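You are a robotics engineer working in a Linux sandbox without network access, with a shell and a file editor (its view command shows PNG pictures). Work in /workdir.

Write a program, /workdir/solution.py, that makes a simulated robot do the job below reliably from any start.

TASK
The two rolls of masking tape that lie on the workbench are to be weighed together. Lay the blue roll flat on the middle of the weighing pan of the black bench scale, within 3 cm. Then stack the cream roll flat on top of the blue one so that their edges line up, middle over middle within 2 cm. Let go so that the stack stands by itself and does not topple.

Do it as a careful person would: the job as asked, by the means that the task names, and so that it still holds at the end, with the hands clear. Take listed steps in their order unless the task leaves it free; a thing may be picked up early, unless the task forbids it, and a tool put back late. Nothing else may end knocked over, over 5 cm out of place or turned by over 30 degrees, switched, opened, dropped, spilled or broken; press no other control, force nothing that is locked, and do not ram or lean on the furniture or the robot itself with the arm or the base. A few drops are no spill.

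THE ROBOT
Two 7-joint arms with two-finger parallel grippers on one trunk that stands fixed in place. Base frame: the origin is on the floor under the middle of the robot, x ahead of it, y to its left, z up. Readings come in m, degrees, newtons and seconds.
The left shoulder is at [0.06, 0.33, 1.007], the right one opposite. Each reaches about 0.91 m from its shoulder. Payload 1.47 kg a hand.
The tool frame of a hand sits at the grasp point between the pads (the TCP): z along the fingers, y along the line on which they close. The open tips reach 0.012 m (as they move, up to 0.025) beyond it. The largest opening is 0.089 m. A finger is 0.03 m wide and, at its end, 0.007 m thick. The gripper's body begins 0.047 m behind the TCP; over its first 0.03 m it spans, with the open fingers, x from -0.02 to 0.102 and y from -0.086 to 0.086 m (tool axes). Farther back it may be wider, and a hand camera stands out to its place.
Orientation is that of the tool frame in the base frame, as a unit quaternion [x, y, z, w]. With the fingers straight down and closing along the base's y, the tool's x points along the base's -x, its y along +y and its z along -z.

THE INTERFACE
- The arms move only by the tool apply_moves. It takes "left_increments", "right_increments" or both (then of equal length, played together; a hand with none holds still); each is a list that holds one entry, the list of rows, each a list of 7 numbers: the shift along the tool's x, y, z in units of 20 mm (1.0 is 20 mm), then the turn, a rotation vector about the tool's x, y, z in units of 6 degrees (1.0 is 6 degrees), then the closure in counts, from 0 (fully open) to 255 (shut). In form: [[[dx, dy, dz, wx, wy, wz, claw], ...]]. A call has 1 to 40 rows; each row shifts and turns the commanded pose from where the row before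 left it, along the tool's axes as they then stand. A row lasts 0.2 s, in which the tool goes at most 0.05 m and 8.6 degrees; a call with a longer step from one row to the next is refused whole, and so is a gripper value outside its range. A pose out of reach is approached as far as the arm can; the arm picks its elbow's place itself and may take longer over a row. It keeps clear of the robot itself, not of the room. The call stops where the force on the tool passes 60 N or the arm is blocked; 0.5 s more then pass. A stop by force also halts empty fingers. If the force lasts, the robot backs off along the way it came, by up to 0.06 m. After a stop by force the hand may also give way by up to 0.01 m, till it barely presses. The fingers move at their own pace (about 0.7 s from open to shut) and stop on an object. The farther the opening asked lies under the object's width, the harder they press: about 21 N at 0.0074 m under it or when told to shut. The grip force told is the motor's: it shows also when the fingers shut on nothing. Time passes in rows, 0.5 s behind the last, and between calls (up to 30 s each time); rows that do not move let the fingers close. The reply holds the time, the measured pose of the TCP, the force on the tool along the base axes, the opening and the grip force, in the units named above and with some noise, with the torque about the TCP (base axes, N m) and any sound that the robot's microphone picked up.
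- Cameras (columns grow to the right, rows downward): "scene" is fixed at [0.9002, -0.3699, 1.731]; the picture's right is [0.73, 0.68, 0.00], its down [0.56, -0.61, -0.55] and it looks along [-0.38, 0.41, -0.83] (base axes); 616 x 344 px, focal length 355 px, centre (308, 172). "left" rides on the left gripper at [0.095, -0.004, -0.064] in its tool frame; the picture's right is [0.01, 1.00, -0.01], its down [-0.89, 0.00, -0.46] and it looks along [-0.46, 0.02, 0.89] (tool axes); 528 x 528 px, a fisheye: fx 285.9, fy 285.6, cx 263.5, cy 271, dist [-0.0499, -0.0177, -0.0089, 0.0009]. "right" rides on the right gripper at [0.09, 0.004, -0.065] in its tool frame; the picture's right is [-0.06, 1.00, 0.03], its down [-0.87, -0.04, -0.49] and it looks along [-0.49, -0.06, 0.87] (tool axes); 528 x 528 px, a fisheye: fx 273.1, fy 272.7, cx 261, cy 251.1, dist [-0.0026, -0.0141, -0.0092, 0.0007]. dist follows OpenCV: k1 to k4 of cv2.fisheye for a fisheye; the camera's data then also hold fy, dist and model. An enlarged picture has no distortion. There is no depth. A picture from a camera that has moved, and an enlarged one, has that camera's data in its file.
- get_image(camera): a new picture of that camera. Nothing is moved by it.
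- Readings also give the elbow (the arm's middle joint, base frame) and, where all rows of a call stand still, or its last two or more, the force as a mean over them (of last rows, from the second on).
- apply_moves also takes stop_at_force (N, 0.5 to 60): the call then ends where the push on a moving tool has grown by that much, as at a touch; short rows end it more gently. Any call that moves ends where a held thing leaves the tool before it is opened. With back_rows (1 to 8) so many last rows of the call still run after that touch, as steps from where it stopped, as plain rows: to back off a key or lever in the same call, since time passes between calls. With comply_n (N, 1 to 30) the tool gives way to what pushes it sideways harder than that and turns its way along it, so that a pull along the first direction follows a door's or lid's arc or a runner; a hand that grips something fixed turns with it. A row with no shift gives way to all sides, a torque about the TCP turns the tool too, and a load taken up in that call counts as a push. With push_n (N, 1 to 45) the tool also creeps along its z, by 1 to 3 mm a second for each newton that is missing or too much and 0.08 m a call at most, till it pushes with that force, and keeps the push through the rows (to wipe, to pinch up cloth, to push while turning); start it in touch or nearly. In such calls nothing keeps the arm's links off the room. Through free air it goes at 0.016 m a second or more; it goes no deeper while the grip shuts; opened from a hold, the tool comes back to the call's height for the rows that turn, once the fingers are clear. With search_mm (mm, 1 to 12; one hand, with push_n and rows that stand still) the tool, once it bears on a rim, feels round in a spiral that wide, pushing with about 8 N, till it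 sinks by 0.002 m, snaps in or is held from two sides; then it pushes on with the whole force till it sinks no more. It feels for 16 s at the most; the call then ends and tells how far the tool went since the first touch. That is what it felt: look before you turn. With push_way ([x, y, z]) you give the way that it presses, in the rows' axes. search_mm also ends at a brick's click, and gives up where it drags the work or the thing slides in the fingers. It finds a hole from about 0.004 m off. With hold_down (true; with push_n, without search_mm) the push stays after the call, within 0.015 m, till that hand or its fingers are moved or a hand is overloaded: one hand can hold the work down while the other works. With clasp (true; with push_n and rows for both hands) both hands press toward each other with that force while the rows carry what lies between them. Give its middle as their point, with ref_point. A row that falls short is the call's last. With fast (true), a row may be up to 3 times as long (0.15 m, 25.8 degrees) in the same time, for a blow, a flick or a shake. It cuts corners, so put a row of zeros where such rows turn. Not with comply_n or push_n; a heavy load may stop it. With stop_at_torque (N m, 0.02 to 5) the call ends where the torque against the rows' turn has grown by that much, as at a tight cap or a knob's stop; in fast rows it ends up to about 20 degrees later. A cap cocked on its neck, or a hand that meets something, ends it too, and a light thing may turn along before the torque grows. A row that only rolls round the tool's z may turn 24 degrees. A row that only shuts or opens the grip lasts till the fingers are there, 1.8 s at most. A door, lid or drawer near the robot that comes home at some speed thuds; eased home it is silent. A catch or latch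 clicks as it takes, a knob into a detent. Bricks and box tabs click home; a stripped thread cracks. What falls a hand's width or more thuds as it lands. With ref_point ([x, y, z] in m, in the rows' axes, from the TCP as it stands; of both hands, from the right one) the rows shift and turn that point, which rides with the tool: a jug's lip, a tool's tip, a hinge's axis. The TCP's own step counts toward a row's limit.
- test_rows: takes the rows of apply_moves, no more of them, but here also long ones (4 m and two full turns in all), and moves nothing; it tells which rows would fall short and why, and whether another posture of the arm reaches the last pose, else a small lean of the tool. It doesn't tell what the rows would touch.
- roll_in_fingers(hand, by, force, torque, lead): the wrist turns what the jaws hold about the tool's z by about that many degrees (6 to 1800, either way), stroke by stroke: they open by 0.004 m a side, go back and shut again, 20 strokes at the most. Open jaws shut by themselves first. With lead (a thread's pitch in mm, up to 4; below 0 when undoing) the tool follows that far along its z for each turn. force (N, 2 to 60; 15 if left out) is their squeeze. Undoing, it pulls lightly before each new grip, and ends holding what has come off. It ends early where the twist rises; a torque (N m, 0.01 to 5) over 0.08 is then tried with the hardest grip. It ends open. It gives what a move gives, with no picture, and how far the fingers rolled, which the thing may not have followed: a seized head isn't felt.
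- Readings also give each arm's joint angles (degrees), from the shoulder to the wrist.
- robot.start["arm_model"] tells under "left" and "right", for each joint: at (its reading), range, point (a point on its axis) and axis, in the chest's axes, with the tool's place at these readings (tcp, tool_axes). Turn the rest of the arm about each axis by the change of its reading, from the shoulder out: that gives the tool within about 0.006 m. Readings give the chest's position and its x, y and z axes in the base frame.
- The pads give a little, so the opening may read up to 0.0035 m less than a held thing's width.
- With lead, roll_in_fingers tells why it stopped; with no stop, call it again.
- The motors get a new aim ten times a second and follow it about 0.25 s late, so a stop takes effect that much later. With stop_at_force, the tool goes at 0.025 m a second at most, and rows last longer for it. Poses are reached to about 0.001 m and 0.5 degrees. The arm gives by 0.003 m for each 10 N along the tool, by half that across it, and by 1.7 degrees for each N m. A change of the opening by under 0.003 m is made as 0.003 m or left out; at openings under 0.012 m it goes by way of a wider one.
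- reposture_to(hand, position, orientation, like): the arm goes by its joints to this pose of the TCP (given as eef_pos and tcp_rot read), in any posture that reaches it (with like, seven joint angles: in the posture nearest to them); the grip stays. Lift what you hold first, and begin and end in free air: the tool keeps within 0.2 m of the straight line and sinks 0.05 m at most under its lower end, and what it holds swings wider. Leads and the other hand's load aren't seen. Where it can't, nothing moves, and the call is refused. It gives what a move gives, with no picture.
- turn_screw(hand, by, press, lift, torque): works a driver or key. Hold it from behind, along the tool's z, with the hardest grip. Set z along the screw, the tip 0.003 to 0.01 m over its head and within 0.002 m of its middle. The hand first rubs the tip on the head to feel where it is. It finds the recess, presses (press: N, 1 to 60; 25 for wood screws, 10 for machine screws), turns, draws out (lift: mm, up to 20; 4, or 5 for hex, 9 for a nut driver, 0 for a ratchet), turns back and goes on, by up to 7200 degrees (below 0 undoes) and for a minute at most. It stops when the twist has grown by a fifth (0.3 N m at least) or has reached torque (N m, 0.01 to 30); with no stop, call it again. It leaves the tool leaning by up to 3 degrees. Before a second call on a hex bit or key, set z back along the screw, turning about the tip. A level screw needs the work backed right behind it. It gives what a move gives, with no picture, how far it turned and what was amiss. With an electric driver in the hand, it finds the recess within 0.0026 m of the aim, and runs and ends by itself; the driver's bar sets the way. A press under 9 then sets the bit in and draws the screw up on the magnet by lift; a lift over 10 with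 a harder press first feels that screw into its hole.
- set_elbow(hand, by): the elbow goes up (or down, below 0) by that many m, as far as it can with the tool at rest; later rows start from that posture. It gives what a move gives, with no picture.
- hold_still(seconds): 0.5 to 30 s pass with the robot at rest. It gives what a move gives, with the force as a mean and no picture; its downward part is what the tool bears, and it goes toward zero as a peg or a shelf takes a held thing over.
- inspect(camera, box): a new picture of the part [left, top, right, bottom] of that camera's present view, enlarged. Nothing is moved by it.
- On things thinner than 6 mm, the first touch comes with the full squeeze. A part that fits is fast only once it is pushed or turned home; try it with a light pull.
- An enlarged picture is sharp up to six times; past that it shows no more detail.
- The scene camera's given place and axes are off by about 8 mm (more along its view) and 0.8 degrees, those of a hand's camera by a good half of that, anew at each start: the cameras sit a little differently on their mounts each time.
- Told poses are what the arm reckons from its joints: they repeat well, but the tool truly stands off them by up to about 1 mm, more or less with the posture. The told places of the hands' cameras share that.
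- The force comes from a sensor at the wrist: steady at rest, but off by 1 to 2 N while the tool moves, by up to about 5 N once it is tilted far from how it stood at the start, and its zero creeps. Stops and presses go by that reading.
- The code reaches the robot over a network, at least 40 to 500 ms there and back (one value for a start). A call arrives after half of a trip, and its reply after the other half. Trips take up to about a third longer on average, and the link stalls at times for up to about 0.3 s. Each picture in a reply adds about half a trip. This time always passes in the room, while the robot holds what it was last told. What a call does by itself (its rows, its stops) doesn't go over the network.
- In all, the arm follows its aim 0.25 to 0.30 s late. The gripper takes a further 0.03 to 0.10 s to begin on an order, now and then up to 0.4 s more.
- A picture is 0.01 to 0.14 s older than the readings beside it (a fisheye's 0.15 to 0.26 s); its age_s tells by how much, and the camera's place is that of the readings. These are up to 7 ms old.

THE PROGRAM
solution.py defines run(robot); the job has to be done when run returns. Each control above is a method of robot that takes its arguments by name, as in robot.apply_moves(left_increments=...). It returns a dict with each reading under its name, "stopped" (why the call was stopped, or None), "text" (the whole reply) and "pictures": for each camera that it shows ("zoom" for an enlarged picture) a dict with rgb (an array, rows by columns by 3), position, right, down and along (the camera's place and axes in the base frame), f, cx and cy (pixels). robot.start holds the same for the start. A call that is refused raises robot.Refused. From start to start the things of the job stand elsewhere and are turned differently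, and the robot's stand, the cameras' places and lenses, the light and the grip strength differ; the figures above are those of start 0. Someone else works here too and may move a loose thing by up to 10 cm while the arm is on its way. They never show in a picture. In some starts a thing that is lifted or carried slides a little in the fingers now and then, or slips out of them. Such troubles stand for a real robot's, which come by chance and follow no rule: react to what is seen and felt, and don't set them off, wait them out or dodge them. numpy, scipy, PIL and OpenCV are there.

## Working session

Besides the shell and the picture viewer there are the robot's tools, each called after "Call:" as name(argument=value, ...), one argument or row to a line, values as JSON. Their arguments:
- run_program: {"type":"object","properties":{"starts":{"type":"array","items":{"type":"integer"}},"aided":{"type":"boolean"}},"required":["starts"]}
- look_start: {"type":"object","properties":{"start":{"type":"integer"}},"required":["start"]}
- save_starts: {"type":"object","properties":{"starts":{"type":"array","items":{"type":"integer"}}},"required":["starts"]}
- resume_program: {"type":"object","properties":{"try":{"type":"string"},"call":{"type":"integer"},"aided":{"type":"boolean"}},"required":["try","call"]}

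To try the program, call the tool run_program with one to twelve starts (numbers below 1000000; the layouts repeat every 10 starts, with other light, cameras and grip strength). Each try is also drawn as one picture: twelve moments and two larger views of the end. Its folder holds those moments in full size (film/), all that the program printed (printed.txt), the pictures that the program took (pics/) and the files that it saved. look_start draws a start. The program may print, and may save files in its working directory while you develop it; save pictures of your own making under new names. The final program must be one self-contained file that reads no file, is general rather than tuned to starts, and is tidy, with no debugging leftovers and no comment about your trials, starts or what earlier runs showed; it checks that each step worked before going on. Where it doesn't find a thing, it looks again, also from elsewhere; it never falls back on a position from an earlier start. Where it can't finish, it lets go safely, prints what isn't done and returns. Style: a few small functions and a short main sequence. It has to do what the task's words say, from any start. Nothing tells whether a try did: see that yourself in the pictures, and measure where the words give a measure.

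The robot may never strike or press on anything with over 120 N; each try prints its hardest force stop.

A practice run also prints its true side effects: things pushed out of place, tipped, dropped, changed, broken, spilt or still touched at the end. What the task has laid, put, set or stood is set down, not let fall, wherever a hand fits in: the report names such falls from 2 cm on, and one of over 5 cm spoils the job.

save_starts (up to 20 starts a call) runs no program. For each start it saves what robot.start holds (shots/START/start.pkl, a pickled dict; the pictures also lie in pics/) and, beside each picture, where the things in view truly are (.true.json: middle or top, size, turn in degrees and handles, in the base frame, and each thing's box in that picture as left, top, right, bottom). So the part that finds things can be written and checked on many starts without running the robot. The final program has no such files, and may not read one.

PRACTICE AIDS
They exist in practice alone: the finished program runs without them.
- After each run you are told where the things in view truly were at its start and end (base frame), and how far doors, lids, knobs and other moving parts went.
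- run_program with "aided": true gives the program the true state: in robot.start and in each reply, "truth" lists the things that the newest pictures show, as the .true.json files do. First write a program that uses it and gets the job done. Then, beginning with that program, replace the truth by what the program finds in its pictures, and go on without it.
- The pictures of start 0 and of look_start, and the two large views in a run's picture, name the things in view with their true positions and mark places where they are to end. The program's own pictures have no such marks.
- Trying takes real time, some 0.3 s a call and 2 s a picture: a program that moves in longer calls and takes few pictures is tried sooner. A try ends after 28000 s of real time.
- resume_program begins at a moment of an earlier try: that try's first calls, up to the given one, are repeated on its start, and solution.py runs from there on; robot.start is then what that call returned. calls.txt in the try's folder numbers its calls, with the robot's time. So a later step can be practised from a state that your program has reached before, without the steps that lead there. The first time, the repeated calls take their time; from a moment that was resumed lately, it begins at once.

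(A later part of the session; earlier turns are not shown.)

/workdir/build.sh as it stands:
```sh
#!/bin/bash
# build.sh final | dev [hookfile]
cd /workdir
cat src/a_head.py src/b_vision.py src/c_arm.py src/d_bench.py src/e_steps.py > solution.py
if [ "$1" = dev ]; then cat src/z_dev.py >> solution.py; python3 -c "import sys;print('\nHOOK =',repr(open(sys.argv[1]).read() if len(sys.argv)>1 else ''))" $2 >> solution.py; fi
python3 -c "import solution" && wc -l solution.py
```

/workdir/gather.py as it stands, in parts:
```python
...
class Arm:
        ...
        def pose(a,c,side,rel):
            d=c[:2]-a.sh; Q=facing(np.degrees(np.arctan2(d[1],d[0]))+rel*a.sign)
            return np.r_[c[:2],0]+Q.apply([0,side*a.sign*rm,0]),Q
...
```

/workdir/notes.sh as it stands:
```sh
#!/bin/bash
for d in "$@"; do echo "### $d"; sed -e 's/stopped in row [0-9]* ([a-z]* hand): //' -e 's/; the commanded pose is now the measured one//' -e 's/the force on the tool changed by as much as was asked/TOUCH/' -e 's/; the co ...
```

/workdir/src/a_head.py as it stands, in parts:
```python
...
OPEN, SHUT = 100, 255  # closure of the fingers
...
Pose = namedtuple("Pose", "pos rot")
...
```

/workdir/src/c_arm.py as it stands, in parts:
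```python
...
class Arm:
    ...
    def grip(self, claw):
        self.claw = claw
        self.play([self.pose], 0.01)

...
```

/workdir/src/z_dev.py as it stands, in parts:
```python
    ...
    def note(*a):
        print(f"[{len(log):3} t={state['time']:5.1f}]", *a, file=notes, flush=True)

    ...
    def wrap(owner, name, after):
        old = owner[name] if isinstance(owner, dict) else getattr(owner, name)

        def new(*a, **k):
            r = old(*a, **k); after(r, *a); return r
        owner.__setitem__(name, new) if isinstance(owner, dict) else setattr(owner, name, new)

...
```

Call:
run_program(
  starts=[22,23,26,27,30,31,34,35],
  aided=true,
)

```text
start 22: the program ran to its end; ended at 154 s after 98 calls; force stops 0; side effects: none; picture: runs/007_start22/film.png
truly, at the start (base frame, m): masking tape middle [0.391, 0.107, 0.843], turned 98.0 degrees; bench scale pan top [0.346, 0.28, 0.849], turned -90.0 degrees; masking tape middle [0.296, -0.005, 0.843], turned -52.0 degrees; lid middle [0.478, 0.495, 0.968], turned 168.0 degrees; penetrating oil can middle [0.478, 0.495, 0.903], turned 168.0 degrees; jointing paste tube middle [0.628, -0.004, 0.844], turned -104.0 degrees; measuring beaker middle [0.483, -0.219, 0.855], turned -45.0 degrees; bench scale middle [0.329, 0.28, 0.84], turned -90.0 degrees; yellow spout middle [0.626, 0.101, 0.837], turned -121.0 degrees; red screwdriver middle [0.677, 0.019, 0.838], turned 98.0 degrees; yellow oil can middle [0.693, 0.092, 0.86], turned 24.0 degrees; oily rag middle [0.698, 0.017, 0.834], its own corners [[0.563, 0.128, 0.832], [0.569, -0.156, 0.832], [0.887, -0.02, 0.832], [0.757, 0.209, 0.833]], 100% lying open; black pump head middle [0.718, 0.077, 0.856], turned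 24.0 degrees; oil can trigger middle [0.747, 0.063, 0.88], turned to -0.0 degrees (shut 0.0, open 12.0); bench scale tare button middle [0.248, 0.228, 0.85], slid to -0.0 (shut 0.0, open 0.002); crumpled tissue middle [0.723, -0.128, 0.839], its own corners [[0.695, -0.103, 0.833], [0.702, -0.138, 0.834], [0.747, -0.168, 0.833], [0.729, -0.099, 0.834]], 91% lying open
truly, at the end (base frame, m): masking tape middle [0.343, 0.279, 0.86], turned 121.0 degrees; bench scale pan top [0.346, 0.28, 0.849], turned -90.0 degrees; masking tape middle [0.346, 0.278, 0.884], turned 10.0 degrees; lid middle [0.478, 0.495, 0.968], turned 168.0 degrees; penetrating oil can middle [0.478, 0.495, 0.903], turned 168.0 degrees
truly, parts that move: oil can trigger turns from 0 (shut) to 12 (open) degrees: -0 at the start, -0 to -0 on the way, -0 at the end; bench scale tare button slides from 0 (shut) to 2 (open) mm: -0 at the start, -0 to -0 on the way, -0 at the end; pump outlet turns from 0 (shut) to 4 (open) degrees: -0 at the start, -0 to -0 on the way, -0 at the end; bud box lid turns from 0 (shut) to 115 (open) degrees: -0 at the start, -0 to -0 on the way, -0 at the end
Looking again: the blue roll is not where it was.
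Done: the blue roll lies on the middle of the pan, the cream roll on it.

start 23: the program ran to its end; ended at 134 s after 80 calls; force stops 0; side effects: none; picture: runs/007_start23/film.png
truly, at the start (base frame, m): masking tape middle [0.446, -0.12, 0.932], turned 81.0 degrees; bench scale pan top [0.396, 0.258, 0.938], turned -89.0 degrees; masking tape middle [0.297, -0.066, 0.932], turned -63.0 degrees; measuring beaker middle [0.595, -0.329, 0.945], turned -142.0 degrees; cross-head screwdriver middle [0.752, -0.29, 0.931], turned 38.0 degrees; bench scale tare button middle [0.289, 0.198, 0.939], slid to -0.0 (shut 0.0, open 0.002); bench scale middle [0.377, 0.258, 0.929], turned -89.0 degrees; green bottle cap middle [0.811, -0.502, 1.088], turned -157.0 degrees; steel flat bar middle [0.582, -0.592, 0.925], turned -122.0 degrees; black cover plate middle [0.798, -0.222, 0.92], turned -88.0 degrees; machine oil bottle middle [0.811, -0.502, 1.007], turned -157.0 degrees; lid middle [0.643, 0.278, 1.085], turned 160.0 degrees; thickest hex key middle [0.803, -0.153, 0.923], turned 4.0 degrees; crumpled tissue middle [0.8, -0.153, 0.928], its own corners [[0.769, -0.125, 0.921], [0.775, -0.164, 0.921], [0.824, -0.199, 0.921], [0.807, -0.122, 0.921]], 91% lying open; penetrating oil can middle [0.643, 0.278, 1.007], turned 160.0 degrees; thin hex key middle [0.902, -0.241, 0.922], turned 109.0 degrees
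truly, at the end (base frame, m): masking tape middle [0.395, 0.255, 0.951], turned 120.0 degrees; bench scale pan top [0.396, 0.258, 0.938], turned -89.0 degrees; masking tape middle [0.397, 0.254, 0.977], turned -25.0 degrees; funnel middle [0.481, 0.587, 0.984], turned 151.0 degrees; bench scale middle [0.377, 0.258, 0.929], turned -89.0 degrees; lid middle [0.643, 0.278, 1.085], turned 160.0 degrees
truly, parts that move: bench scale tare button slides from 0 (shut) to 2 (open) mm: -0 at the start, -0 to -0 on the way, -0 at the end; oil can trigger turns from 0 (shut) to 12 (open) degrees: -0 at the start, -0 to -0 on the way, -0 at the end
Done: the blue roll lies on the middle of the pan, the cream roll on it.

start 26: the program ran to its end; ended at 158 s after 83 calls; force stops 0; side effects: none; picture: runs/007_start26/film.png
truly, at the start (base frame, m): masking tape middle [0.477, 0.111, 0.836], turned -143.0 degrees; bench scale pan top [0.466, 0.318, 0.841], turned -105.0 degrees; masking tape middle [0.457, -0.071, 0.836], turned -145.0 degrees; bench scale middle [0.45, 0.323, 0.833], turned -105.0 degrees; bench scale tare button middle [0.358, 0.294, 0.842], slid to -0.0 (shut 0.0, open 0.002); lid middle [0.625, 0.523, 1.018], turned 95.0 degrees; motor oil bottle middle [0.625, 0.523, 0.925], turned 95.0 degrees; measuring beaker middle [0.551, -0.26, 0.848], turned -155.0 degrees; jointing paste tube middle [0.691, -0.029, 0.837], turned -113.0 degrees; small solvent dish middle [0.767, 0.426, 0.836], turned -102.0 degrees; black can grip middle [0.777, 0.305, 0.83], turned -111.0 degrees; cross-head screwdriver middle [0.716, -0.26, 0.835], turned 20.0 degrees; yellow spout middle [0.706, 0.075, 0.829], turned -130.0 degrees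; red screwdriver middle [0.743, -0.015, 0.83], turned 89.0 degrees
truly, at the end (base frame, m): masking tape middle [0.466, 0.32, 0.853], turned -120.0 degrees; bench scale pan top [0.466, 0.318, 0.841], turned -105.0 degrees; masking tape middle [0.469, 0.319, 0.876], turned -102.0 degrees; lid middle [0.625, 0.523, 1.018], turned 95.0 degrees
truly, parts that move: bench scale tare button slides from 0 (shut) to 2 (open) mm: -0 at the start, -0 to -0 on the way, -0 at the end; oil can trigger turns from 0 (shut) to 12 (open) degrees: -0 at the start, -0 to -0 on the way, -0 at the end; bud box lid turns from 0 (shut) to 115 (open) degrees: -0 at the start, -0 to -0 on the way, -0 at the end
Done: the blue roll lies on the middle of the pan, the cream roll on it.

start 27: the program ran to its end; ended at 154 s after 109 calls; force stops 0; side effects: none; picture: runs/007_start27/film.png
truly, at the start (base frame, m): masking tape middle [0.331, -0.239, 0.845], turned 102.0 degrees; bench scale pan top [0.408, 0.203, 0.85], turned -88.0 degrees; masking tape middle [0.455, -0.086, 0.845], turned -80.0 degrees; lid middle [0.437, -0.421, 1.033], turned 117.0 degrees; motor oil bottle middle [0.437, -0.421, 0.937], turned 117.0 degrees; bench scale tare button middle [0.311, 0.147, 0.851], slid to -0.0 (shut 0.0, open 0.002); bench scale middle [0.391, 0.202, 0.842], turned -88.0 degrees; measuring beaker middle [0.54, -0.376, 0.857], turned -117.0 degrees; cross-head screwdriver middle [0.644, -0.303, 0.844], turned -6.0 degrees; yellow spout middle [0.663, 0.047, 0.839], turned -125.0 degrees; jointing paste tube middle [0.656, -0.058, 0.846], turned -109.0 degrees; metal bottle cap middle [0.704, 0.13, 0.841], turned -90.0 degrees; yellow oil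 can middle [0.729, 0.033, 0.862], turned 21.0 degrees; steel flat bar middle [0.537, -0.573, 0.839], turned -46.0 degrees; green bottle cap middle [0.696, -0.554, 0.987], turned -96.0 degrees
truly, at the end (base frame, m): masking tape middle [0.405, 0.195, 0.862], turned 141.0 degrees; bench scale pan top [0.408, 0.203, 0.85], turned -88.0 degrees; masking tape middle [0.408, 0.199, 0.886], turned -64.0 degrees; lid middle [0.437, -0.421, 1.033], turned 117.0 degrees; motor oil bottle middle [0.437, -0.421, 0.937], turned 117.0 degrees
truly, parts that move: bench scale tare button slides from 0 (shut) to 2 (open) mm: -0 at the start, -0 to -0 on the way, -0 at the end; oil can trigger turns from 0 (shut) to 12 (open) degrees: -0 at the start, -0 to -0 on the way, -0 at the end
Looking again: the left hand stopped short (stopped in row 10 (left hand): the held thing left the tool; the commanded pose is now the measured one).
Done: the blue roll lies on the middle of the pan, the cream roll on it.

start 30: the program ran to its end; ended at 199 s after 118 calls; force stops 0; side effects: none; picture: runs/007_start30/film.png
truly, at the start (base frame, m): masking tape middle [0.605, 0.072, 0.941], turned 4.0 degrees; bench scale pan top [0.663, 0.248, 0.947], turned -89.0 degrees; masking tape middle [0.687, -0.177, 0.941], turned -134.0 degrees; bench scale tare button middle [0.554, 0.188, 0.948], slid to -0.0 (shut 0.0, open 0.002); bench scale middle [0.644, 0.248, 0.938], turned -89.0 degrees; deionised water bottle middle [0.628, 0.491, 1.06], turned -62.0 degrees
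truly, at the end (base frame, m): masking tape middle [0.657, 0.25, 0.96], turned 57.0 degrees; bench scale pan top [0.663, 0.248, 0.947], turned -89.0 degrees; masking tape middle [0.658, 0.251, 0.987], turned -79.0 degrees; lid middle [0.628, 0.491, 1.185], turned -62.0 degrees; deionised water bottle middle [0.628, 0.491, 1.06], turned -62.0 degrees
truly, parts that move: bench scale tare button slides from 0 (shut) to 2 (open) mm: -0 at the start, -0 to -0 on the way, -0 at the end
Looking again: the blue roll is not where it was.
Done: the blue roll lies on the middle of the pan, the cream roll on it.

start 31: the program ran to its end; ended at 225 s after 128 calls; force stops 0; side effects: none; picture: runs/007_start31/film.png
truly, at the start (base frame, m): masking tape middle [0.733, -0.145, 0.942], turned 9.0 degrees; bench scale pan top [0.678, 0.137, 0.948], turned -90.0 degrees; masking tape middle [0.588, -0.24, 0.942], turned 154.0 degrees; bench scale tare button middle [0.567, 0.079, 0.949], slid to -0.0 (shut 0.0, open 0.002); lid middle [0.612, 0.362, 1.164], turned -94.0 degrees; motor oil bottle middle [0.612, 0.362, 1.05], turned -94.0 degrees; bench scale middle [0.659, 0.137, 0.939], turned -90.0 degrees
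truly, at the end (base frame, m): masking tape middle [0.674, 0.139, 0.961], turned 25.0 degrees; bench scale pan top [0.678, 0.137, 0.948], turned -90.0 degrees; masking tape middle [0.676, 0.138, 0.988], turned 149.0 degrees; lid middle [0.612, 0.362, 1.164], turned -94.0 degrees; motor oil bottle middle [0.612, 0.362, 1.05], turned -94.0 degrees
truly, parts that move: bench scale tare button slides from 0 (shut) to 2 (open) mm: -0 at the start, -0 to -0 on the way, -0 at the end
Done: the blue roll lies on the middle of the pan, the cream roll on it.

start 34: the program ran to its end; ended at 177 s after 119 calls; force stops 0; side effects: none; picture: runs/007_start34/film.png
truly, at the start (base frame, m): masking tape middle [0.733, -0.191, 0.944], turned -43.0 degrees; bench scale pan top [0.687, 0.249, 0.949], turned -87.0 degrees; masking tape middle [0.564, 0.051, 0.944], turned 76.0 degrees; vice screw bar middle [0.481, -0.737, 0.979], turned to -0.0 degrees (shut 0.0, open 200.0); vice jaw middle [0.559, -0.73, 1.004], slid to -0.0 (shut 0.0, open 0.084); lid middle [0.656, -0.471, 1.14], turned 140.0 degrees; bench scale tare button middle [0.581, 0.187, 0.95], slid to -0.0 (shut 0.0, open 0.002); motor oil bottle middle [0.656, -0.471, 1.039], turned 140.0 degrees; lid middle [0.629, 0.46, 1.185], turned -31.0 degrees; bench scale middle [0.668, 0.248, 0.94], turned -87.0 degrees; deionised water bottle middle [0.629, 0.46, 1.062], turned -31.0 degrees
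truly, at the end (base frame, m): masking tape middle [0.684, 0.251, 0.962], turned -34.0 degrees; bench scale pan top [0.687, 0.249, 0.949], turned -87.0 degrees; masking tape middle [0.687, 0.251, 0.989], turned 87.0 degrees; lid middle [0.629, 0.46, 1.185], turned -31.0 degrees; lid middle [0.656, -0.471, 1.14], turned 140.0 degrees; deionised water bottle middle [0.629, 0.46, 1.062], turned -31.0 degrees; vice screw bar middle [0.481, -0.737, 0.979], turned to -0.0 degrees (shut 0.0, open 200.0); motor oil bottle middle [0.656, -0.471, 1.039], turned 140.0 degrees
truly, parts that move: vice screw bar turns from 0 (shut) to 200 (open) degrees: -0 at the start, -0 to -0 on the way, -0 at the end; vice jaw slides from 0 (shut) to 84 (open) mm: -0 at the start, -0 to -0 on the way, -0 at the end; bench scale tare button slides from 0 (shut) to 2 (open) mm: -0 at the start, -0 to -0 on the way, -0 at the end
Looking again: the blue roll is not where it was.
Done: the blue roll lies on the middle of the pan, the cream roll on it.

start 35: the program ran to its end; ended at 140 s after 86 calls; force stops 0; side effects: none; picture: runs/007_start35/film.png
truly, at the start (base frame, m): masking tape middle [0.48, -0.155, 0.937], turned 179.0 degrees; bench scale pan top [0.406, 0.124, 0.943], turned -92.0 degrees; masking tape middle [0.251, -0.263, 0.937], turned -63.0 degrees; bench scale middle [0.387, 0.124, 0.933], turned -92.0 degrees; bench scale tare button middle [0.296, 0.069, 0.944], slid to -0.0 (shut 0.0, open 0.002); lid middle [0.306, -0.535, 1.165], turned -125.0 degrees; lid middle [0.638, 0.223, 1.162], turned 132.0 degrees; deionised water bottle middle [0.638, 0.223, 1.047], turned 132.0 degrees; motor oil bottle middle [0.306, -0.535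, 1.048], turned -125.0 degrees; measuring beaker middle [0.461, -0.5, 0.95], turned -95.0 degrees; yellow spout middle [0.723, 0.017, 0.93], turned -131.0 degrees; cross-head screwdriver middle [0.679, -0.355, 0.936], turned 8.0 degrees; jointing paste tube middle [0.705, -0.098, 0.938], turned -114.0 degrees
truly, at the end (base frame, m): masking tape middle [0.404, 0.124, 0.956], turned -156.0 degrees; bench scale pan top [0.406, 0.124, 0.943], turned -92.0 degrees; masking tape middle [0.407, 0.123, 0.982], turned -21.0 degrees; lid middle [0.306, -0.535, 1.165], turned -125.0 degrees; motor oil bottle middle [0.306, -0.535, 1.048], turned -125.0 degrees; measuring beaker middle [0.461, -0.5, 0.95], turned -95.0 degrees; steel flat bar middle [0.439, -0.69, 0.93], turned -127.0 degrees; lid middle [0.638, 0.223, 1.162], turned 132.0 degrees
truly, parts that move: bench scale tare button slides from 0 (shut) to 2 (open) mm: -0 at the start, -0 to -0 on the way, -0 at the end
Done: the blue roll lies on the middle of the pan, the cream roll on it.
```

```bash
cd /workdir && grep -h -E "stock|END" runs/007*/notes.txt | sed -e 's/  */ /g' -e 's/tilt 0 //g;s/ tt 0//g' | cut -c1-330; W=170 ./notes.sh 007_start27 007_start31 | grep -v -E "stock|bench"
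```

```text
[ 30 t= 46.1] stock 0.838 blue [0.388 0.102 0.85 ] err [-3 -5 7] | cream [ 0.292 -0.005 0.849] err [-4 0 6] | scale [0.343 0.276 0.852] err [-3 -4 3] b99 b51 b100 b0 c100 c23 c99 c20 c28 l88 l86 l0 l0 l97 l0 l0 l0 [[47.2, 14.9, 23.0], [44.2, 19.7, 21.5], [204.7, 164.3, 18.0]]
[ 98 t=153.8] END cpu 14.5
[ 30 t= 44.4] stock 0.915 blue [ 0.45 -0.124 0.929] err [ 4 -4 -3] | cream [ 0.301 -0.07 0.931] err [ 4 -4 -1] | scale [0.394 0.257 0.928] err [ -2 -1 -10] b99 b100 c99 c97 c0 l99 l71 l0 l62 l92 l67 l52 l60 [[52.1, 16.4, 26.0], [49.1, 21.5, 24.5], [227.7, 177.1, 18.0]]
[ 80 t=134.1] END cpu 13.9
[ 30 t= 54.2] stock 0.828 blue [0.48 0.102 0.838] err [ 3 -9 2] | cream [ 0.464 -0.062 0.839] err [7 9 3] | scale [0.468 0.31 0.84 ] err [ 2 -8 -1] b100 b0 b0 b0 b98 c98 c35 c17 c98 c53 c33 l93 l76 l68 l59 l96 l79 l62 l33 [[46.8, 14.7, 23.0], [44.4, 19.1, 21.5], [205.5, 160.8, 18.0]]
[ 83 t=157.5] END cpu 13.9
[ 30 t= 38.0] stock 0.827 blue [ 0.335 -0.238 0.838] err [ 4 1 -7] | cream [ 0.46 -0.085 0.838] err [ 5 1 -7] | scale [0.405 0.2 0.842] err [-3 -3 -8] b100 b98 b1 c99 c35 c32 c99 c36 l97 l73 l73 l48 l93 l78 l56 l59 [[47.9, 15.6, 24.5], [44.7, 20.6, 23.0], [207.0, 164.1, 18.0]]
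[109 t=154.1] END cpu 15.6
[ 30 t= 44.8] stock 0.927 blue [0.6 0.07 0.941] err [-5 -2 0] | cream [ 0.691 -0.175 0.938] err [ 4 2 -3] | scale [0.662 0.251 0.949] err [-1 3 2] b99 b98 b99 c100 c0 c25 c100 c0 l95 l66 l80 l45 l95 l75 l46 l62 [[52.8, 16.3, 27.5], [50.1, 22.2, 24.5], [230.2, 180.8, 18.0]]
[118 t=198.7] END cpu 15.4
[ 30 t= 47.5] stock 0.925 blue [ 0.728 -0.147 0.938] err [-5 -2 -4] | cream [ 0.585 -0.242 0.937] err [-3 -2 -5] | scale [0.671 0.137 0.945] err [-7 0 -3] b100 b100 c100 c100 l97 l67 l0 l62 l94 l75 l57 l41 [[52.8, 16.0, 27.5], [50.2, 21.1, 24.5], [231.5, 181.5, 18.0]]
[128 t=224.9] END cpu 14.9
[ 30 t= 41.3] stock 0.931 blue [ 0.735 -0.187 0.943] tilt 1 err [ 2 4 -1] | cream [0.566 0.052 0.945] err [2 1 1] | scale [0.688 0.253 0.949] err [1 4 0] b100 b99 c100 c0 c100 l91 l62 l64 l48 l96 l75 l76 l69 [[52.4, 15.2, 27.5], [49.5, 22.7, 24.5], [230.5, 188.6, 18.0]]
[119 t=177.4] END cpu 16.3
[ 30 t= 44.0] stock 0.919 blue [ 0.487 -0.156 0.93 ] err [ 7 -1 -7] | cream [ 0.259 -0.265 0.929] err [ 8 -2 -8] | scale [0.408 0.127 0.936] err [ 2 3 -7] b100 b99 b0 c100 c0 c99 c45 l98 l76 l75 l0 l93 l82 l65 l60 [[52.3, 16.5, 26.0], [49.4, 21.7, 24.5], [228.3, 179.1, 18.0]]
[ 86 t=139.9] END cpu 13.8
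### 007_start27
[ 31 t= 38.0] == GRASP blue -> scale left [ 0.351 -0.195 0.855] [-20. -0. 0.]
[ 35 t= 58.9] observe 1 blue [ 0.328 -0.243 0.834] tilt 0 err [ -3 -4 -11] tt 0 b100
[ 37 t= 60.1] observe 1 blue [ 0.328 -0.244 0.834] tilt 0 err [ -3 -5 -11] tt 0 b100
[ 38 t= 64.5] stopped left TOUCH [0.3443, -0.2008, 0.8558] [0.0, 0.2, 0.7] 0.054
[ 42 t= 68.1] observe 1 blue [ 0.327 -0.247 0.886] tilt 0 err [-2 -5 1] tt 0 b100
[ 44 t= 74.0] carry blue [0.405 0.2 0.849] True [20. -0. 0.] 0.0192
[ 45 t= 74.0] observe 1 blue [0.401 0.201 0.882] tilt 0 err [ 1 -4 2] tt 0 | scale [0.405 0.198 0.853] err [-3 -5 3] tt 0 b100 l100
[ 47 t= 75.5] carry blue [0.405 0.198 0.853] True [20. -0. 0.] 0.0192
[ 48 t= 75.5] observe 1 blue [0.405 0.198 0.886] tilt 0 err [ 1 -5 1] tt 0 | scale [0.405 0.198 0.852] err [-3 -5 2] tt 0 b100 l100
[ 49 t= 78.3] stopped left TOUCH [0.3912, 0.2433, 0.8839] [-0.4, 0.1, 0.5] 0.0192
[ 56 t= 83.9] observe 3 blue [0.406 0.189 0.863] tilt 0 err [ 1 -5 1] tt 0 | scale [0.405 0.199 0.853] err [-3 -4 3] tt 0 b97 l98
[ 59 t= 87.9] == GRASP cream -> blue left [ 0.46 -0.04 0.863] [0. 0. 0.]
[ 63 t= 95.8] observe 1 cream [ 0.453 -0.09 0.849] tilt 0 err [-2 -4 4] tt 0 c97
[ 65 t= 97.0] observe 1 cream [ 0.452 -0.09 0.85 ] tilt 0 err [-3 -4 5] tt 0 c99
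[ 66 t=102.4] stopped left TOUCH [0.4534, -0.0448, 0.8558] [-0.4, 0.6, 1.1] 0.0536
[ 70 t=106.0] observe 1 cream [ 0.452 -0.09 0.885] tilt 0 err [-3 -4 -1] tt 0 c100
[ 72 t=108.7] stopped left the held thing left the tool [0.4218, 0.0977, 0.9116] [-0.3, -0.1, 0.0] 0.0
[ 79 t=114.2] observe 3 blue [0.405 0.193 0.857] tilt 0 err [ 0 -1 -5] tt 0 | cream [0.431 0.024 0.845] tilt 0 err [-2 -4 0] tt 0 | scale [0.405 0.199 0.85 ] err [-3 -4 0
[ 82 t=118.5] == GRASP cream -> blue right [ 0.431 -0.02 0.862] [0. 0. 0.]
[ 86 t=127.4] observe 1 cream [0.437 0.026 0.838] tilt 0 err [ 4 -2 -7] tt 0 c98
[ 88 t=128.6] observe 1 cream [0.437 0.027 0.838] tilt 0 err [ 4 -1 -7] tt 0 c99
[ 89 t=133.2] stopped right TOUCH [0.438, -0.0171, 0.8551] [0.4, 0.2, 0.9] 0.054
[ 93 t=136.8] observe 1 cream [0.442 0.022 0.885] tilt 0 err [ 4 -2 0] tt 0 c100
[ 95 t=139.9] carry cream [0.405 0.193 0.869] True [10. 0. 0.] 0.0184
[ 96 t=139.9] observe 1 blue [0.411 0.196 0.857] tilt 0 err [ 6 2 -5] tt 0 | cream [0.404 0.192 0.896] tilt 0 err [ 3 -3 0] tt 0 | scale [0.411 0.203 0.848] err [ 3 0 -2]
[ 98 t=141.4] carry cream [0.411 0.196 0.869] True [10. 0. -0.] 0.0184
[ 99 t=141.4] observe 1 blue [0.412 0.195 0.857] tilt 0 err [ 7 1 -5] tt 0 | cream [0.412 0.195 0.896] tilt 0 err [ 4 -3 1] tt 0 | scale [0.411 0.203 0.848] err [ 3 0 -2]
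[100 t=143.4] stopped right TOUCH [0.415, 0.1577, 0.902] [-0.5, -0.7, 1.4] 0.0184
[107 t=148.9] observe 3 blue [0.411 0.197 0.858] tilt 0 err [ 6 2 -4] tt 0 | cream [0.411 0.197 0.886] tilt 0 err [ 3 -2 0] tt 0 | scale [0.411 0.203 0.849] err [ 3 0 -1]
[109 t=154.1] END cpu 15.6
### 007_start31
[ 31 t= 47.5] == GRASP blue -> scale right [ 0.696 -0.185 0.953] [-40. -0. 0.]
[ 35 t= 67.2] observe 1 blue [ 0.731 -0.146 0.936] tilt 0 err [-2 -1 -6] tt 0 b100
[ 37 t= 69.0] observe 1 blue [ 0.731 -0.146 0.937] tilt 0 err [-2 -1 -5] tt 0 b100
[ 38 t= 74.4] stopped right TOUCH [0.6985, -0.184, 0.9514] [-0.2, 0.0, 0.9] 0.0538
[ 42 t= 78.8] observe 1 blue [ 0.727 -0.149 0.982] tilt 0 err [-1 -2 1] tt 0 b100
[ 42 t= 78.8] carry blue [0.671 0.137 0.949] False [-40. -0. 0.] 0.0203
[ 44 t= 83.0] carry blue [ 0.57 -0.06 0.929] True [-30. -0. 0.] 0.0203
[ 45 t= 87.3] stopped right TOUCH [0.549, -0.0999, 0.9577] [0.1, 0.4, 0.6] 0.0203
[ 52 t= 94.7] observe 3 blue [ 0.57 -0.06 0.943] tilt 0 err [-2 -2 1] tt 0 b8 b100
[ 55 t= 99.7] == GRASP blue -> scale left [ 0.561 -0.01 0.959] [10. -0. 0.]
[ 59 t=109.6] observe 1 blue [ 0.569 -0.06 0.939] tilt 0 err [-3 -2 -3] tt 0 b100
[ 61 t=111.5] observe 1 blue [ 0.569 -0.06 0.939] tilt 0 err [-3 -2 -3] tt 0 b100
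[ 62 t=117.1] stopped left TOUCH [0.5606, -0.0114, 0.9513] [-0.1, 0.0, 0.7] 0.0538
[ 66 t=121.5] observe 1 blue [ 0.565 -0.061 0.983] tilt 0 err [-3 -2 1] tt 0 b100
[ 68 t=126.1] carry blue [0.671 0.137 0.948] True [19. -0. 0.] 0.0211
[ 69 t=126.1] observe 1 blue [0.672 0.136 0.986] tilt 0 err [-2 -3 1] tt 0 | scale [0.672 0.135 0.95 ] err [-6 -2 2] tt 0 b100 l95
[ 70 t=129.7] stopped left TOUCH [0.659, 0.1851, 0.9761] [0.0, 0.1, 0.1] 0.0211
[ 77 t=137.1] observe 3 blue [0.671 0.136 0.962] tilt 0 err [-3 -3 1] tt 0 | scale [0.672 0.136 0.95 ] err [-6 -1 2] tt 0 b59 b99 l97
[ 80 t=142.0] == GRASP cream -> blue right [ 0.56 -0.286 0.958] [-30. 0. 0.]
[ 84 t=149.5] observe 1 cream [ 0.584 -0.241 0.945] tilt 0 err [-4 -1 3] tt 0 c97
[ 86 t=151.3] observe 1 cream [ 0.584 -0.242 0.945] tilt 0 err [-4 -2 3] tt 0 c98
[ 87 t=157.3] stopped right TOUCH [0.5598, -0.2844, 0.9516] [-0.5, 0.6, 0.9] 0.0534
[ 91 t=161.7] observe 1 cream [ 0.581 -0.246 0.983] tilt 0 err [-4 -3 1] tt 0 c100
[ 91 t=161.7] carry cream [0.671 0.136 0.976] False [-30. 0. -0.] 0.0211
[ 93 t=165.9] carry cream [ 0.57 -0.06 0.929] True [-30. -0. 0.] 0.0211
[ 94 t=170.1] stopped right TOUCH [0.5502, -0.0984, 0.9573] [0.3, 0.3, 0.6] 0.0211
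[101 t=177.4] observe 3 cream [ 0.572 -0.058 0.941] tilt 1 err [-4 -1 -1] tt 0 c14 c15 c93
[104 t=183.1] == GRASP cream -> blue left [ 0.555 -0.012 0.958] [20. -1. 1.]
[108 t=191.7] observe 1 cream [ 0.571 -0.059 0.945] tilt 1 err [-5 -2 3] tt 0 c100
[110 t=193.5] observe 1 cream [ 0.571 -0.059 0.945] tilt 1 err [-5 -2 3] tt 0 c100
[111 t=199.8] stopped left TOUCH [0.5545, -0.0133, 0.9514] [-0.2, 0.2, 0.8] 0.0542
[115 t=204.2] observe 1 cream [ 0.566 -0.061 0.981] tilt 1 err [-4 -2 -1] tt 0 c100
[117 t=208.9] carry cream [0.671 0.136 0.976] True [20. -0. -0.] 0.0203
[118 t=208.9] observe 1 blue [0.671 0.136 0.958] tilt 0 err [-3 -3 -3] tt 0 | cream [0.671 0.136 1.004] tilt 0 err [-5 -2 0] tt 1 | scale [0.671 0.135 0.946] err [-7 -2 -
[119 t=212.1] stopped left TOUCH [0.6601, 0.184, 1.0029] [-0.3, -0.3, 0.3] 0.0203
[126 t=219.3] observe 3 blue [0.67 0.136 0.958] tilt 0 err [-4 -3 -3] tt 0 | cream [0.671 0.136 0.987] tilt 0 err [-5 -2 -1] tt 0 | scale [0.671 0.135 0.946] err [-7 -2 -
[128 t=224.9] END cpu 14.9
```

View /workdir/runs/007_start31/film.png

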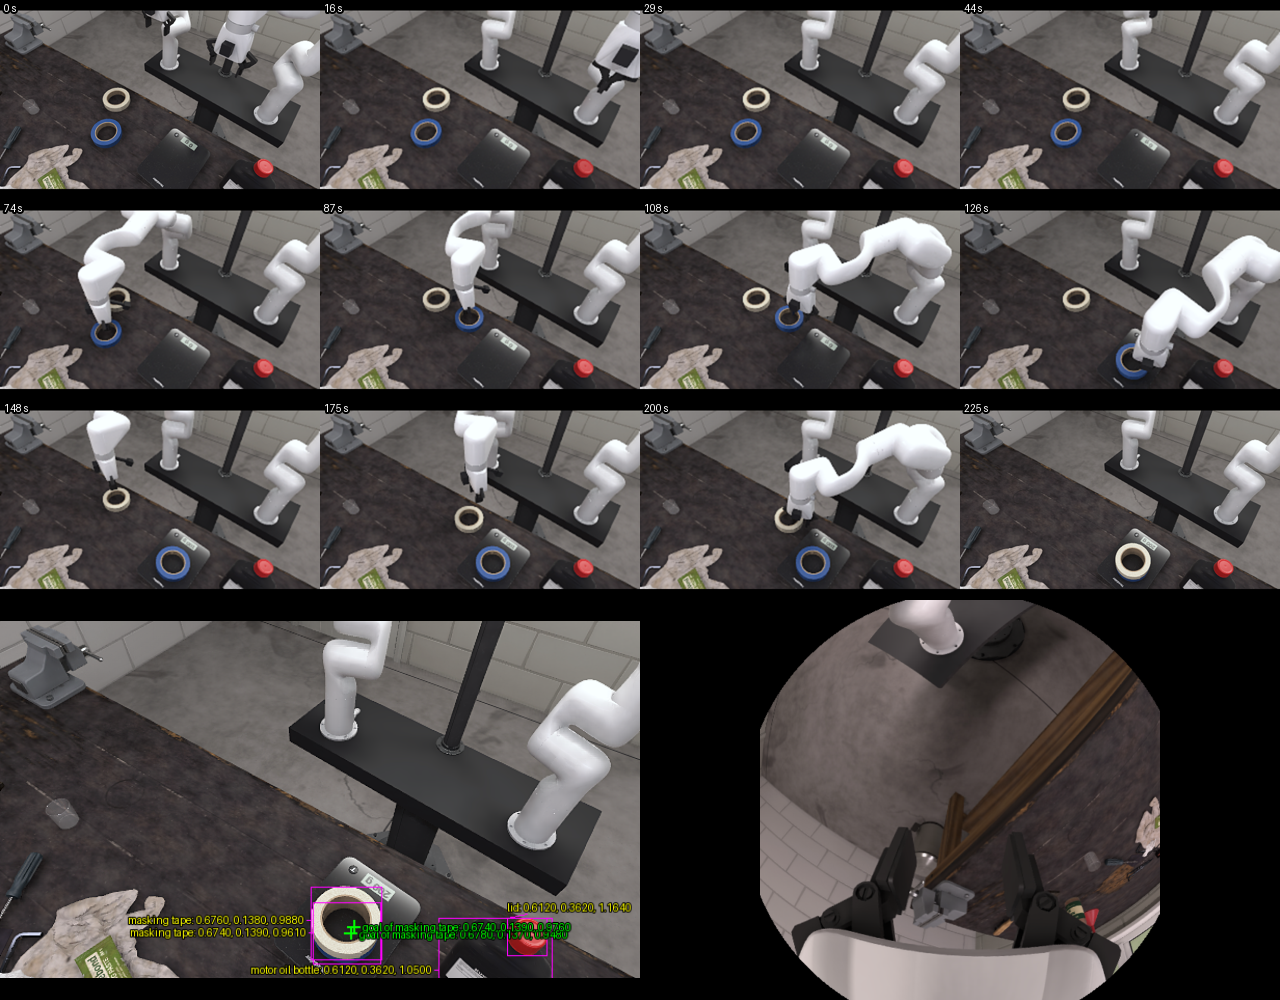

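```bash
cd /workdir && cat > hook_drop.py <<'EOF'
rng = np.random.default_rng(int(1e4 * abs(sum(robot.start["left_eef_pos"]))))
done = set()
def astray(r, bench, arm, name, base):
    if r and name not in done:
        done.add(name)
        a = rng.uniform(np.radians(-150), np.radians(-30))
        d = rng.uniform(0.08, 0.12) if name == "blue" else rng.uniform(0.045, 0.085)
        note("HOOK astray", name, round(np.degrees(a)), round(d, 3))
        G["bear"](bench, arm, name, [Pose(arm.pose.pos + d * np.array([np.cos(a), np.sin(a), 0]), arm.pose.rot)])
        arm.grip(OPEN)
wrap(G, "bring_over", astray)
EOF
./build.sh dev hook_drop.py
```

```text
857 solution.py
```

Call:
run_program(
  starts=[40,41,43,44,47,48],
  aided=true,
)

```text
start 40: the program ran to its end; ended at 263 s after 175 calls; force stops 0; side effects: none; picture: runs/008_start40/film.png
truly, at the start (base frame, m): masking tape middle [0.605, 0.072, 0.941], turned 4.0 degrees; bench scale pan top [0.663, 0.248, 0.947], turned -89.0 degrees; masking tape middle [0.687, -0.177, 0.941], turned -134.0 degrees; bench scale tare button middle [0.554, 0.188, 0.948], slid to -0.0 (shut 0.0, open 0.002); bench scale middle [0.644, 0.248, 0.938], turned -89.0 degrees; lid middle [0.628, 0.491, 1.185], turned -62.0 degrees; deionised water bottle middle [0.628, 0.491, 1.06], turned -62.0 degrees
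truly, at the end (base frame, m): masking tape middle [0.663, 0.251, 0.96], turned -39.0 degrees; bench scale pan top [0.663, 0.248, 0.947], turned -89.0 degrees; masking tape middle [0.665, 0.251, 0.987], turned -66.0 degrees; lid middle [0.628, 0.491, 1.185], turned -62.0 degrees; deionised water bottle middle [0.628, 0.491, 1.06], turned -62.0 degrees
truly, parts that move: bench scale tare button slides from 0 (shut) to 2 (open) mm: -0 at the start, -0 to 1.9 on the way, -0 at the end
Looking again: the right hand stopped short (stopped in row 10 (right hand): the held thing left the tool; the commanded pose is now the measured one).
Looking again: the right hand stopped short (stopped in row 9 (right hand): the held thing left the tool; the commanded pose is now the measured one).
Done: the blue roll lies on the middle of the pan, the cream roll on it.

start 41: the program ran to its end; ended at 367 s after 212 calls; force stops 0; side effects: none; picture: runs/008_start41/film.png
truly, at the start (base frame, m): masking tape middle [0.733, -0.145, 0.942], turned 9.0 degrees; bench scale pan top [0.678, 0.137, 0.948], turned -90.0 degrees; masking tape middle [0.588, -0.24, 0.942], turned 154.0 degrees; bench scale tare button middle [0.567, 0.079, 0.949], slid to -0.0 (shut 0.0, open 0.002); lid middle [0.612, 0.362, 1.164], turned -94.0 degrees; bench scale middle [0.659, 0.137, 0.939], turned -90.0 degrees; motor oil bottle middle [0.612, 0.362, 1.05], turned -94.0 degrees
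truly, at the end (base frame, m): masking tape middle [0.674, 0.145, 0.961], turned 54.0 degrees; bench scale pan top [0.678, 0.137, 0.948], turned -90.0 degrees; masking tape middle [0.677, 0.146, 0.988], turned -119.0 degrees; lid middle [0.612, 0.362, 1.164], turned -94.0 degrees; motor oil bottle middle [0.612, 0.362, 1.05], turned -94.0 degrees
truly, parts that move: bench scale tare button slides from 0 (shut) to 2 (open) mm: -0 at the start, -0 to -0 on the way, -0 at the end; oil can trigger turns from 0 (shut) to 12 (open) degrees: -0 at the start, -0 to -0 on the way, -0 at the end
Looking again: the blue roll is not where it was.
Looking again: the left hand stopped short (out of reach).
Done: the blue roll lies on the middle of the pan, the cream roll on it.

start 43: the program ran to its end; ended at 175 s after 118 calls; force stops 0; side effects: none; picture: runs/008_start43/film.png
truly, at the start (base frame, m): masking tape middle [0.446, -0.12, 0.932], turned 81.0 degrees; bench scale pan top [0.396, 0.258, 0.938], turned -89.0 degrees; masking tape middle [0.297, -0.066, 0.932], turned -63.0 degrees; measuring beaker middle [0.595, -0.329, 0.945], turned -142.0 degrees; bench scale tare button middle [0.289, 0.198, 0.939], slid to -0.0 (shut 0.0, open 0.002); bench scale middle [0.377, 0.258, 0.929], turned -89.0 degrees; cross-head screwdriver middle [0.752, -0.29, 0.931], turned 38.0 degrees; green bottle cap middle [0.811, -0.502, 1.088], turned -157.0 degrees; lid middle [0.643, 0.278, 1.085], turned 160.0 degrees; steel flat bar middle [0.582, -0.592, 0.925], turned -122.0 degrees; machine oil bottle middle [0.811, -0.502, 1.007], turned -157.0 degrees; penetrating oil can middle [0.643, 0.278, 1.007], turned 160.0 degrees; black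 cover plate middle [0.798, -0.222, 0.92], turned -88.0 degrees; thickest hex key middle [0.803, -0.153, 0.923], turned 4.0 degrees; crumpled tissue middle [0.8, -0.153, 0.928], its own corners [[0.769, -0.125, 0.921], [0.775, -0.164, 0.921], [0.824, -0.199, 0.921], [0.807, -0.122, 0.921]], 91% lying open; thin hex key middle [0.902, -0.241, 0.922], turned 109.0 degrees
truly, at the end (base frame, m): masking tape middle [0.385, 0.265, 0.951], turned 124.0 degrees; bench scale pan top [0.396, 0.258, 0.938], turned -89.0 degrees; masking tape middle [0.384, 0.266, 0.977], turned -35.0 degrees; funnel middle [0.481, 0.587, 0.984], turned 151.0 degrees; bench scale middle [0.377, 0.258, 0.929], turned -89.0 degrees
truly, parts that move: bench scale tare button slides from 0 (shut) to 2 (open) mm: -0 at the start, -0 to -0 on the way, -0 at the end
Looking again: the blue roll is not where it was.
Done: the blue roll lies on the middle of the pan, the cream roll on it.

start 44: the program ran to its end; ended at 237 s after 169 calls; force stops 0; side effects: none; picture: runs/008_start44/film.png
truly, at the start (base frame, m): masking tape middle [0.733, -0.192, 0.944], turned -43.0 degrees; bench scale pan top [0.687, 0.249, 0.949], turned -87.0 degrees; masking tape middle [0.564, 0.05, 0.944], turned 76.0 degrees; bench scale tare button middle [0.581, 0.186, 0.95], slid to -0.0 (shut 0.0, open 0.002); bench scale middle [0.668, 0.248, 0.94], turned -87.0 degrees; lid middle [0.629, 0.46, 1.185], turned -31.0 degrees; deionised water bottle middle [0.629, 0.46, 1.062], turned -31.0 degrees
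truly, at the end (base frame, m): masking tape middle [0.685, 0.253, 0.962], turned -12.0 degrees; bench scale pan top [0.687, 0.249, 0.949], turned -87.0 degrees; masking tape middle [0.689, 0.252, 0.989], turned 97.0 degrees; lid middle [0.629, 0.46, 1.185], turned -31.0 degrees; lid middle [0.656, -0.471, 1.14], turned 140.0 degrees; deionised water bottle middle [0.629, 0.46, 1.062], turned -31.0 degrees; vice screw bar middle [0.481, -0.737, 0.979], turned to -0.0 degrees (shut 0.0, open 200.0); motor oil bottle middle [0.656, -0.471, 1.039], turned 140.0 degrees
truly, parts that move: bench scale tare button slides from 0 (shut) to 2 (open) mm: -0 at the start, -0 to -0 on the way, -0 at the end; vice screw bar turns from 0 (shut) to 200 (open) degrees: -0 at the start, -0 to -0 on the way, -0 at the end
Looking again: the blue roll is not where it was.
Done: the blue roll lies on the middle of the pan, the cream roll on it.

start 47: the program ran to its end; ended at 226 s after 143 calls; force stops 0; side effects: none; picture: runs/008_start47/film.png
truly, at the start (base frame, m): masking tape middle [0.331, -0.239, 0.845], turned 102.0 degrees; bench scale pan top [0.408, 0.203, 0.85], turned -88.0 degrees; masking tape middle [0.455, -0.086, 0.845], turned -80.0 degrees; bench scale tare button middle [0.311, 0.147, 0.851], slid to -0.0 (shut 0.0, open 0.002); lid middle [0.437, -0.421, 1.033], turned 117.0 degrees; bench scale middle [0.391, 0.202, 0.842], turned -88.0 degrees; motor oil bottle middle [0.437, -0.421, 0.937], turned 117.0 degrees; measuring beaker middle [0.54, -0.376, 0.857], turned -117.0 degrees; yellow spout middle [0.663, 0.047, 0.839], turned -125.0 degrees; cross-head screwdriver middle [0.644, -0.303, 0.844], turned -6.0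 degrees; jointing paste tube middle [0.656, -0.058, 0.846], turned -109.0 degrees; metal bottle cap middle [0.704, 0.13, 0.841], turned -90.0 degrees; yellow oil can middle [0.729, 0.033, 0.862], turned 21.0 degrees
truly, at the end (base frame, m): masking tape middle [0.406, 0.205, 0.862], turned 134.0 degrees; bench scale pan top [0.408, 0.203, 0.85], turned -88.0 degrees; masking tape middle [0.408, 0.205, 0.886], turned -35.0 degrees; lid middle [0.437, -0.421, 1.033], turned 117.0 degrees; motor oil bottle middle [0.437, -0.421, 0.937], turned 117.0 degrees
truly, parts that move: bench scale tare button slides from 0 (shut) to 2 (open) mm: -0 at the start, -0 to -0 on the way, -0 at the end; vice jaw slides from 0 (shut) to 76 (open) mm: 0 at the start, 0 to 0 on the way, 0 at the end; vice screw bar turns from 0 (shut) to 200 (open) degrees: 0 at the start, 0 to 0 on the way, 0 at the end; oil can trigger turns from 0 (shut) to 12 (open) degrees: -0 at the start, -0 to -0 on the way, -0 at the end; pump rod slides from 0 (shut) to 3 (open) mm: -0 at the start, -0 to -0 on the way, -0 at the end; pump outlet turns from 0 (shut) to 4 (open) degrees: -0 at the start, -0 to -0 on the way, -0 at the end
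Looking again: the blue roll is not where it was.
Done: the blue roll lies on the middle of the pan, the cream roll on it.

start 48: the program ran to its end; ended at 282 s after 191 calls; force stops 0; side effects: none; picture: runs/008_start48/film.png
truly, at the start (base frame, m): masking tape middle [0.729, -0.137, 0.952], turned 84.0 degrees; bench scale pan top [0.669, 0.157, 0.958], turned -87.0 degrees; masking tape middle [0.578, -0.258, 0.952], turned -72.0 degrees; bench scale tare button middle [0.561, 0.091, 0.959], slid to -0.0 (shut 0.0, open 0.002); bench scale middle [0.65, 0.156, 0.949], turned -87.0 degrees
truly, at the end (base frame, m): masking tape middle [0.667, 0.158, 0.972], turned 116.0 degrees; bench scale pan top [0.669, 0.157, 0.958], turned -87.0 degrees; masking tape middle [0.668, 0.157, 0.999], turned -20.0 degrees
truly, parts that move: bench scale tare button slides from 0 (shut) to 2 (open) mm: -0 at the start, -0 to -0 on the way, -0 at the end; oil can trigger turns from 0 (shut) to 12 (open) degrees: -0 at the start, -0 to -0 on the way, -0 at the end
Looking again: the blue roll is not where it was.
Done: the blue roll lies on the middle of the pan, the cream roll on it.
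```

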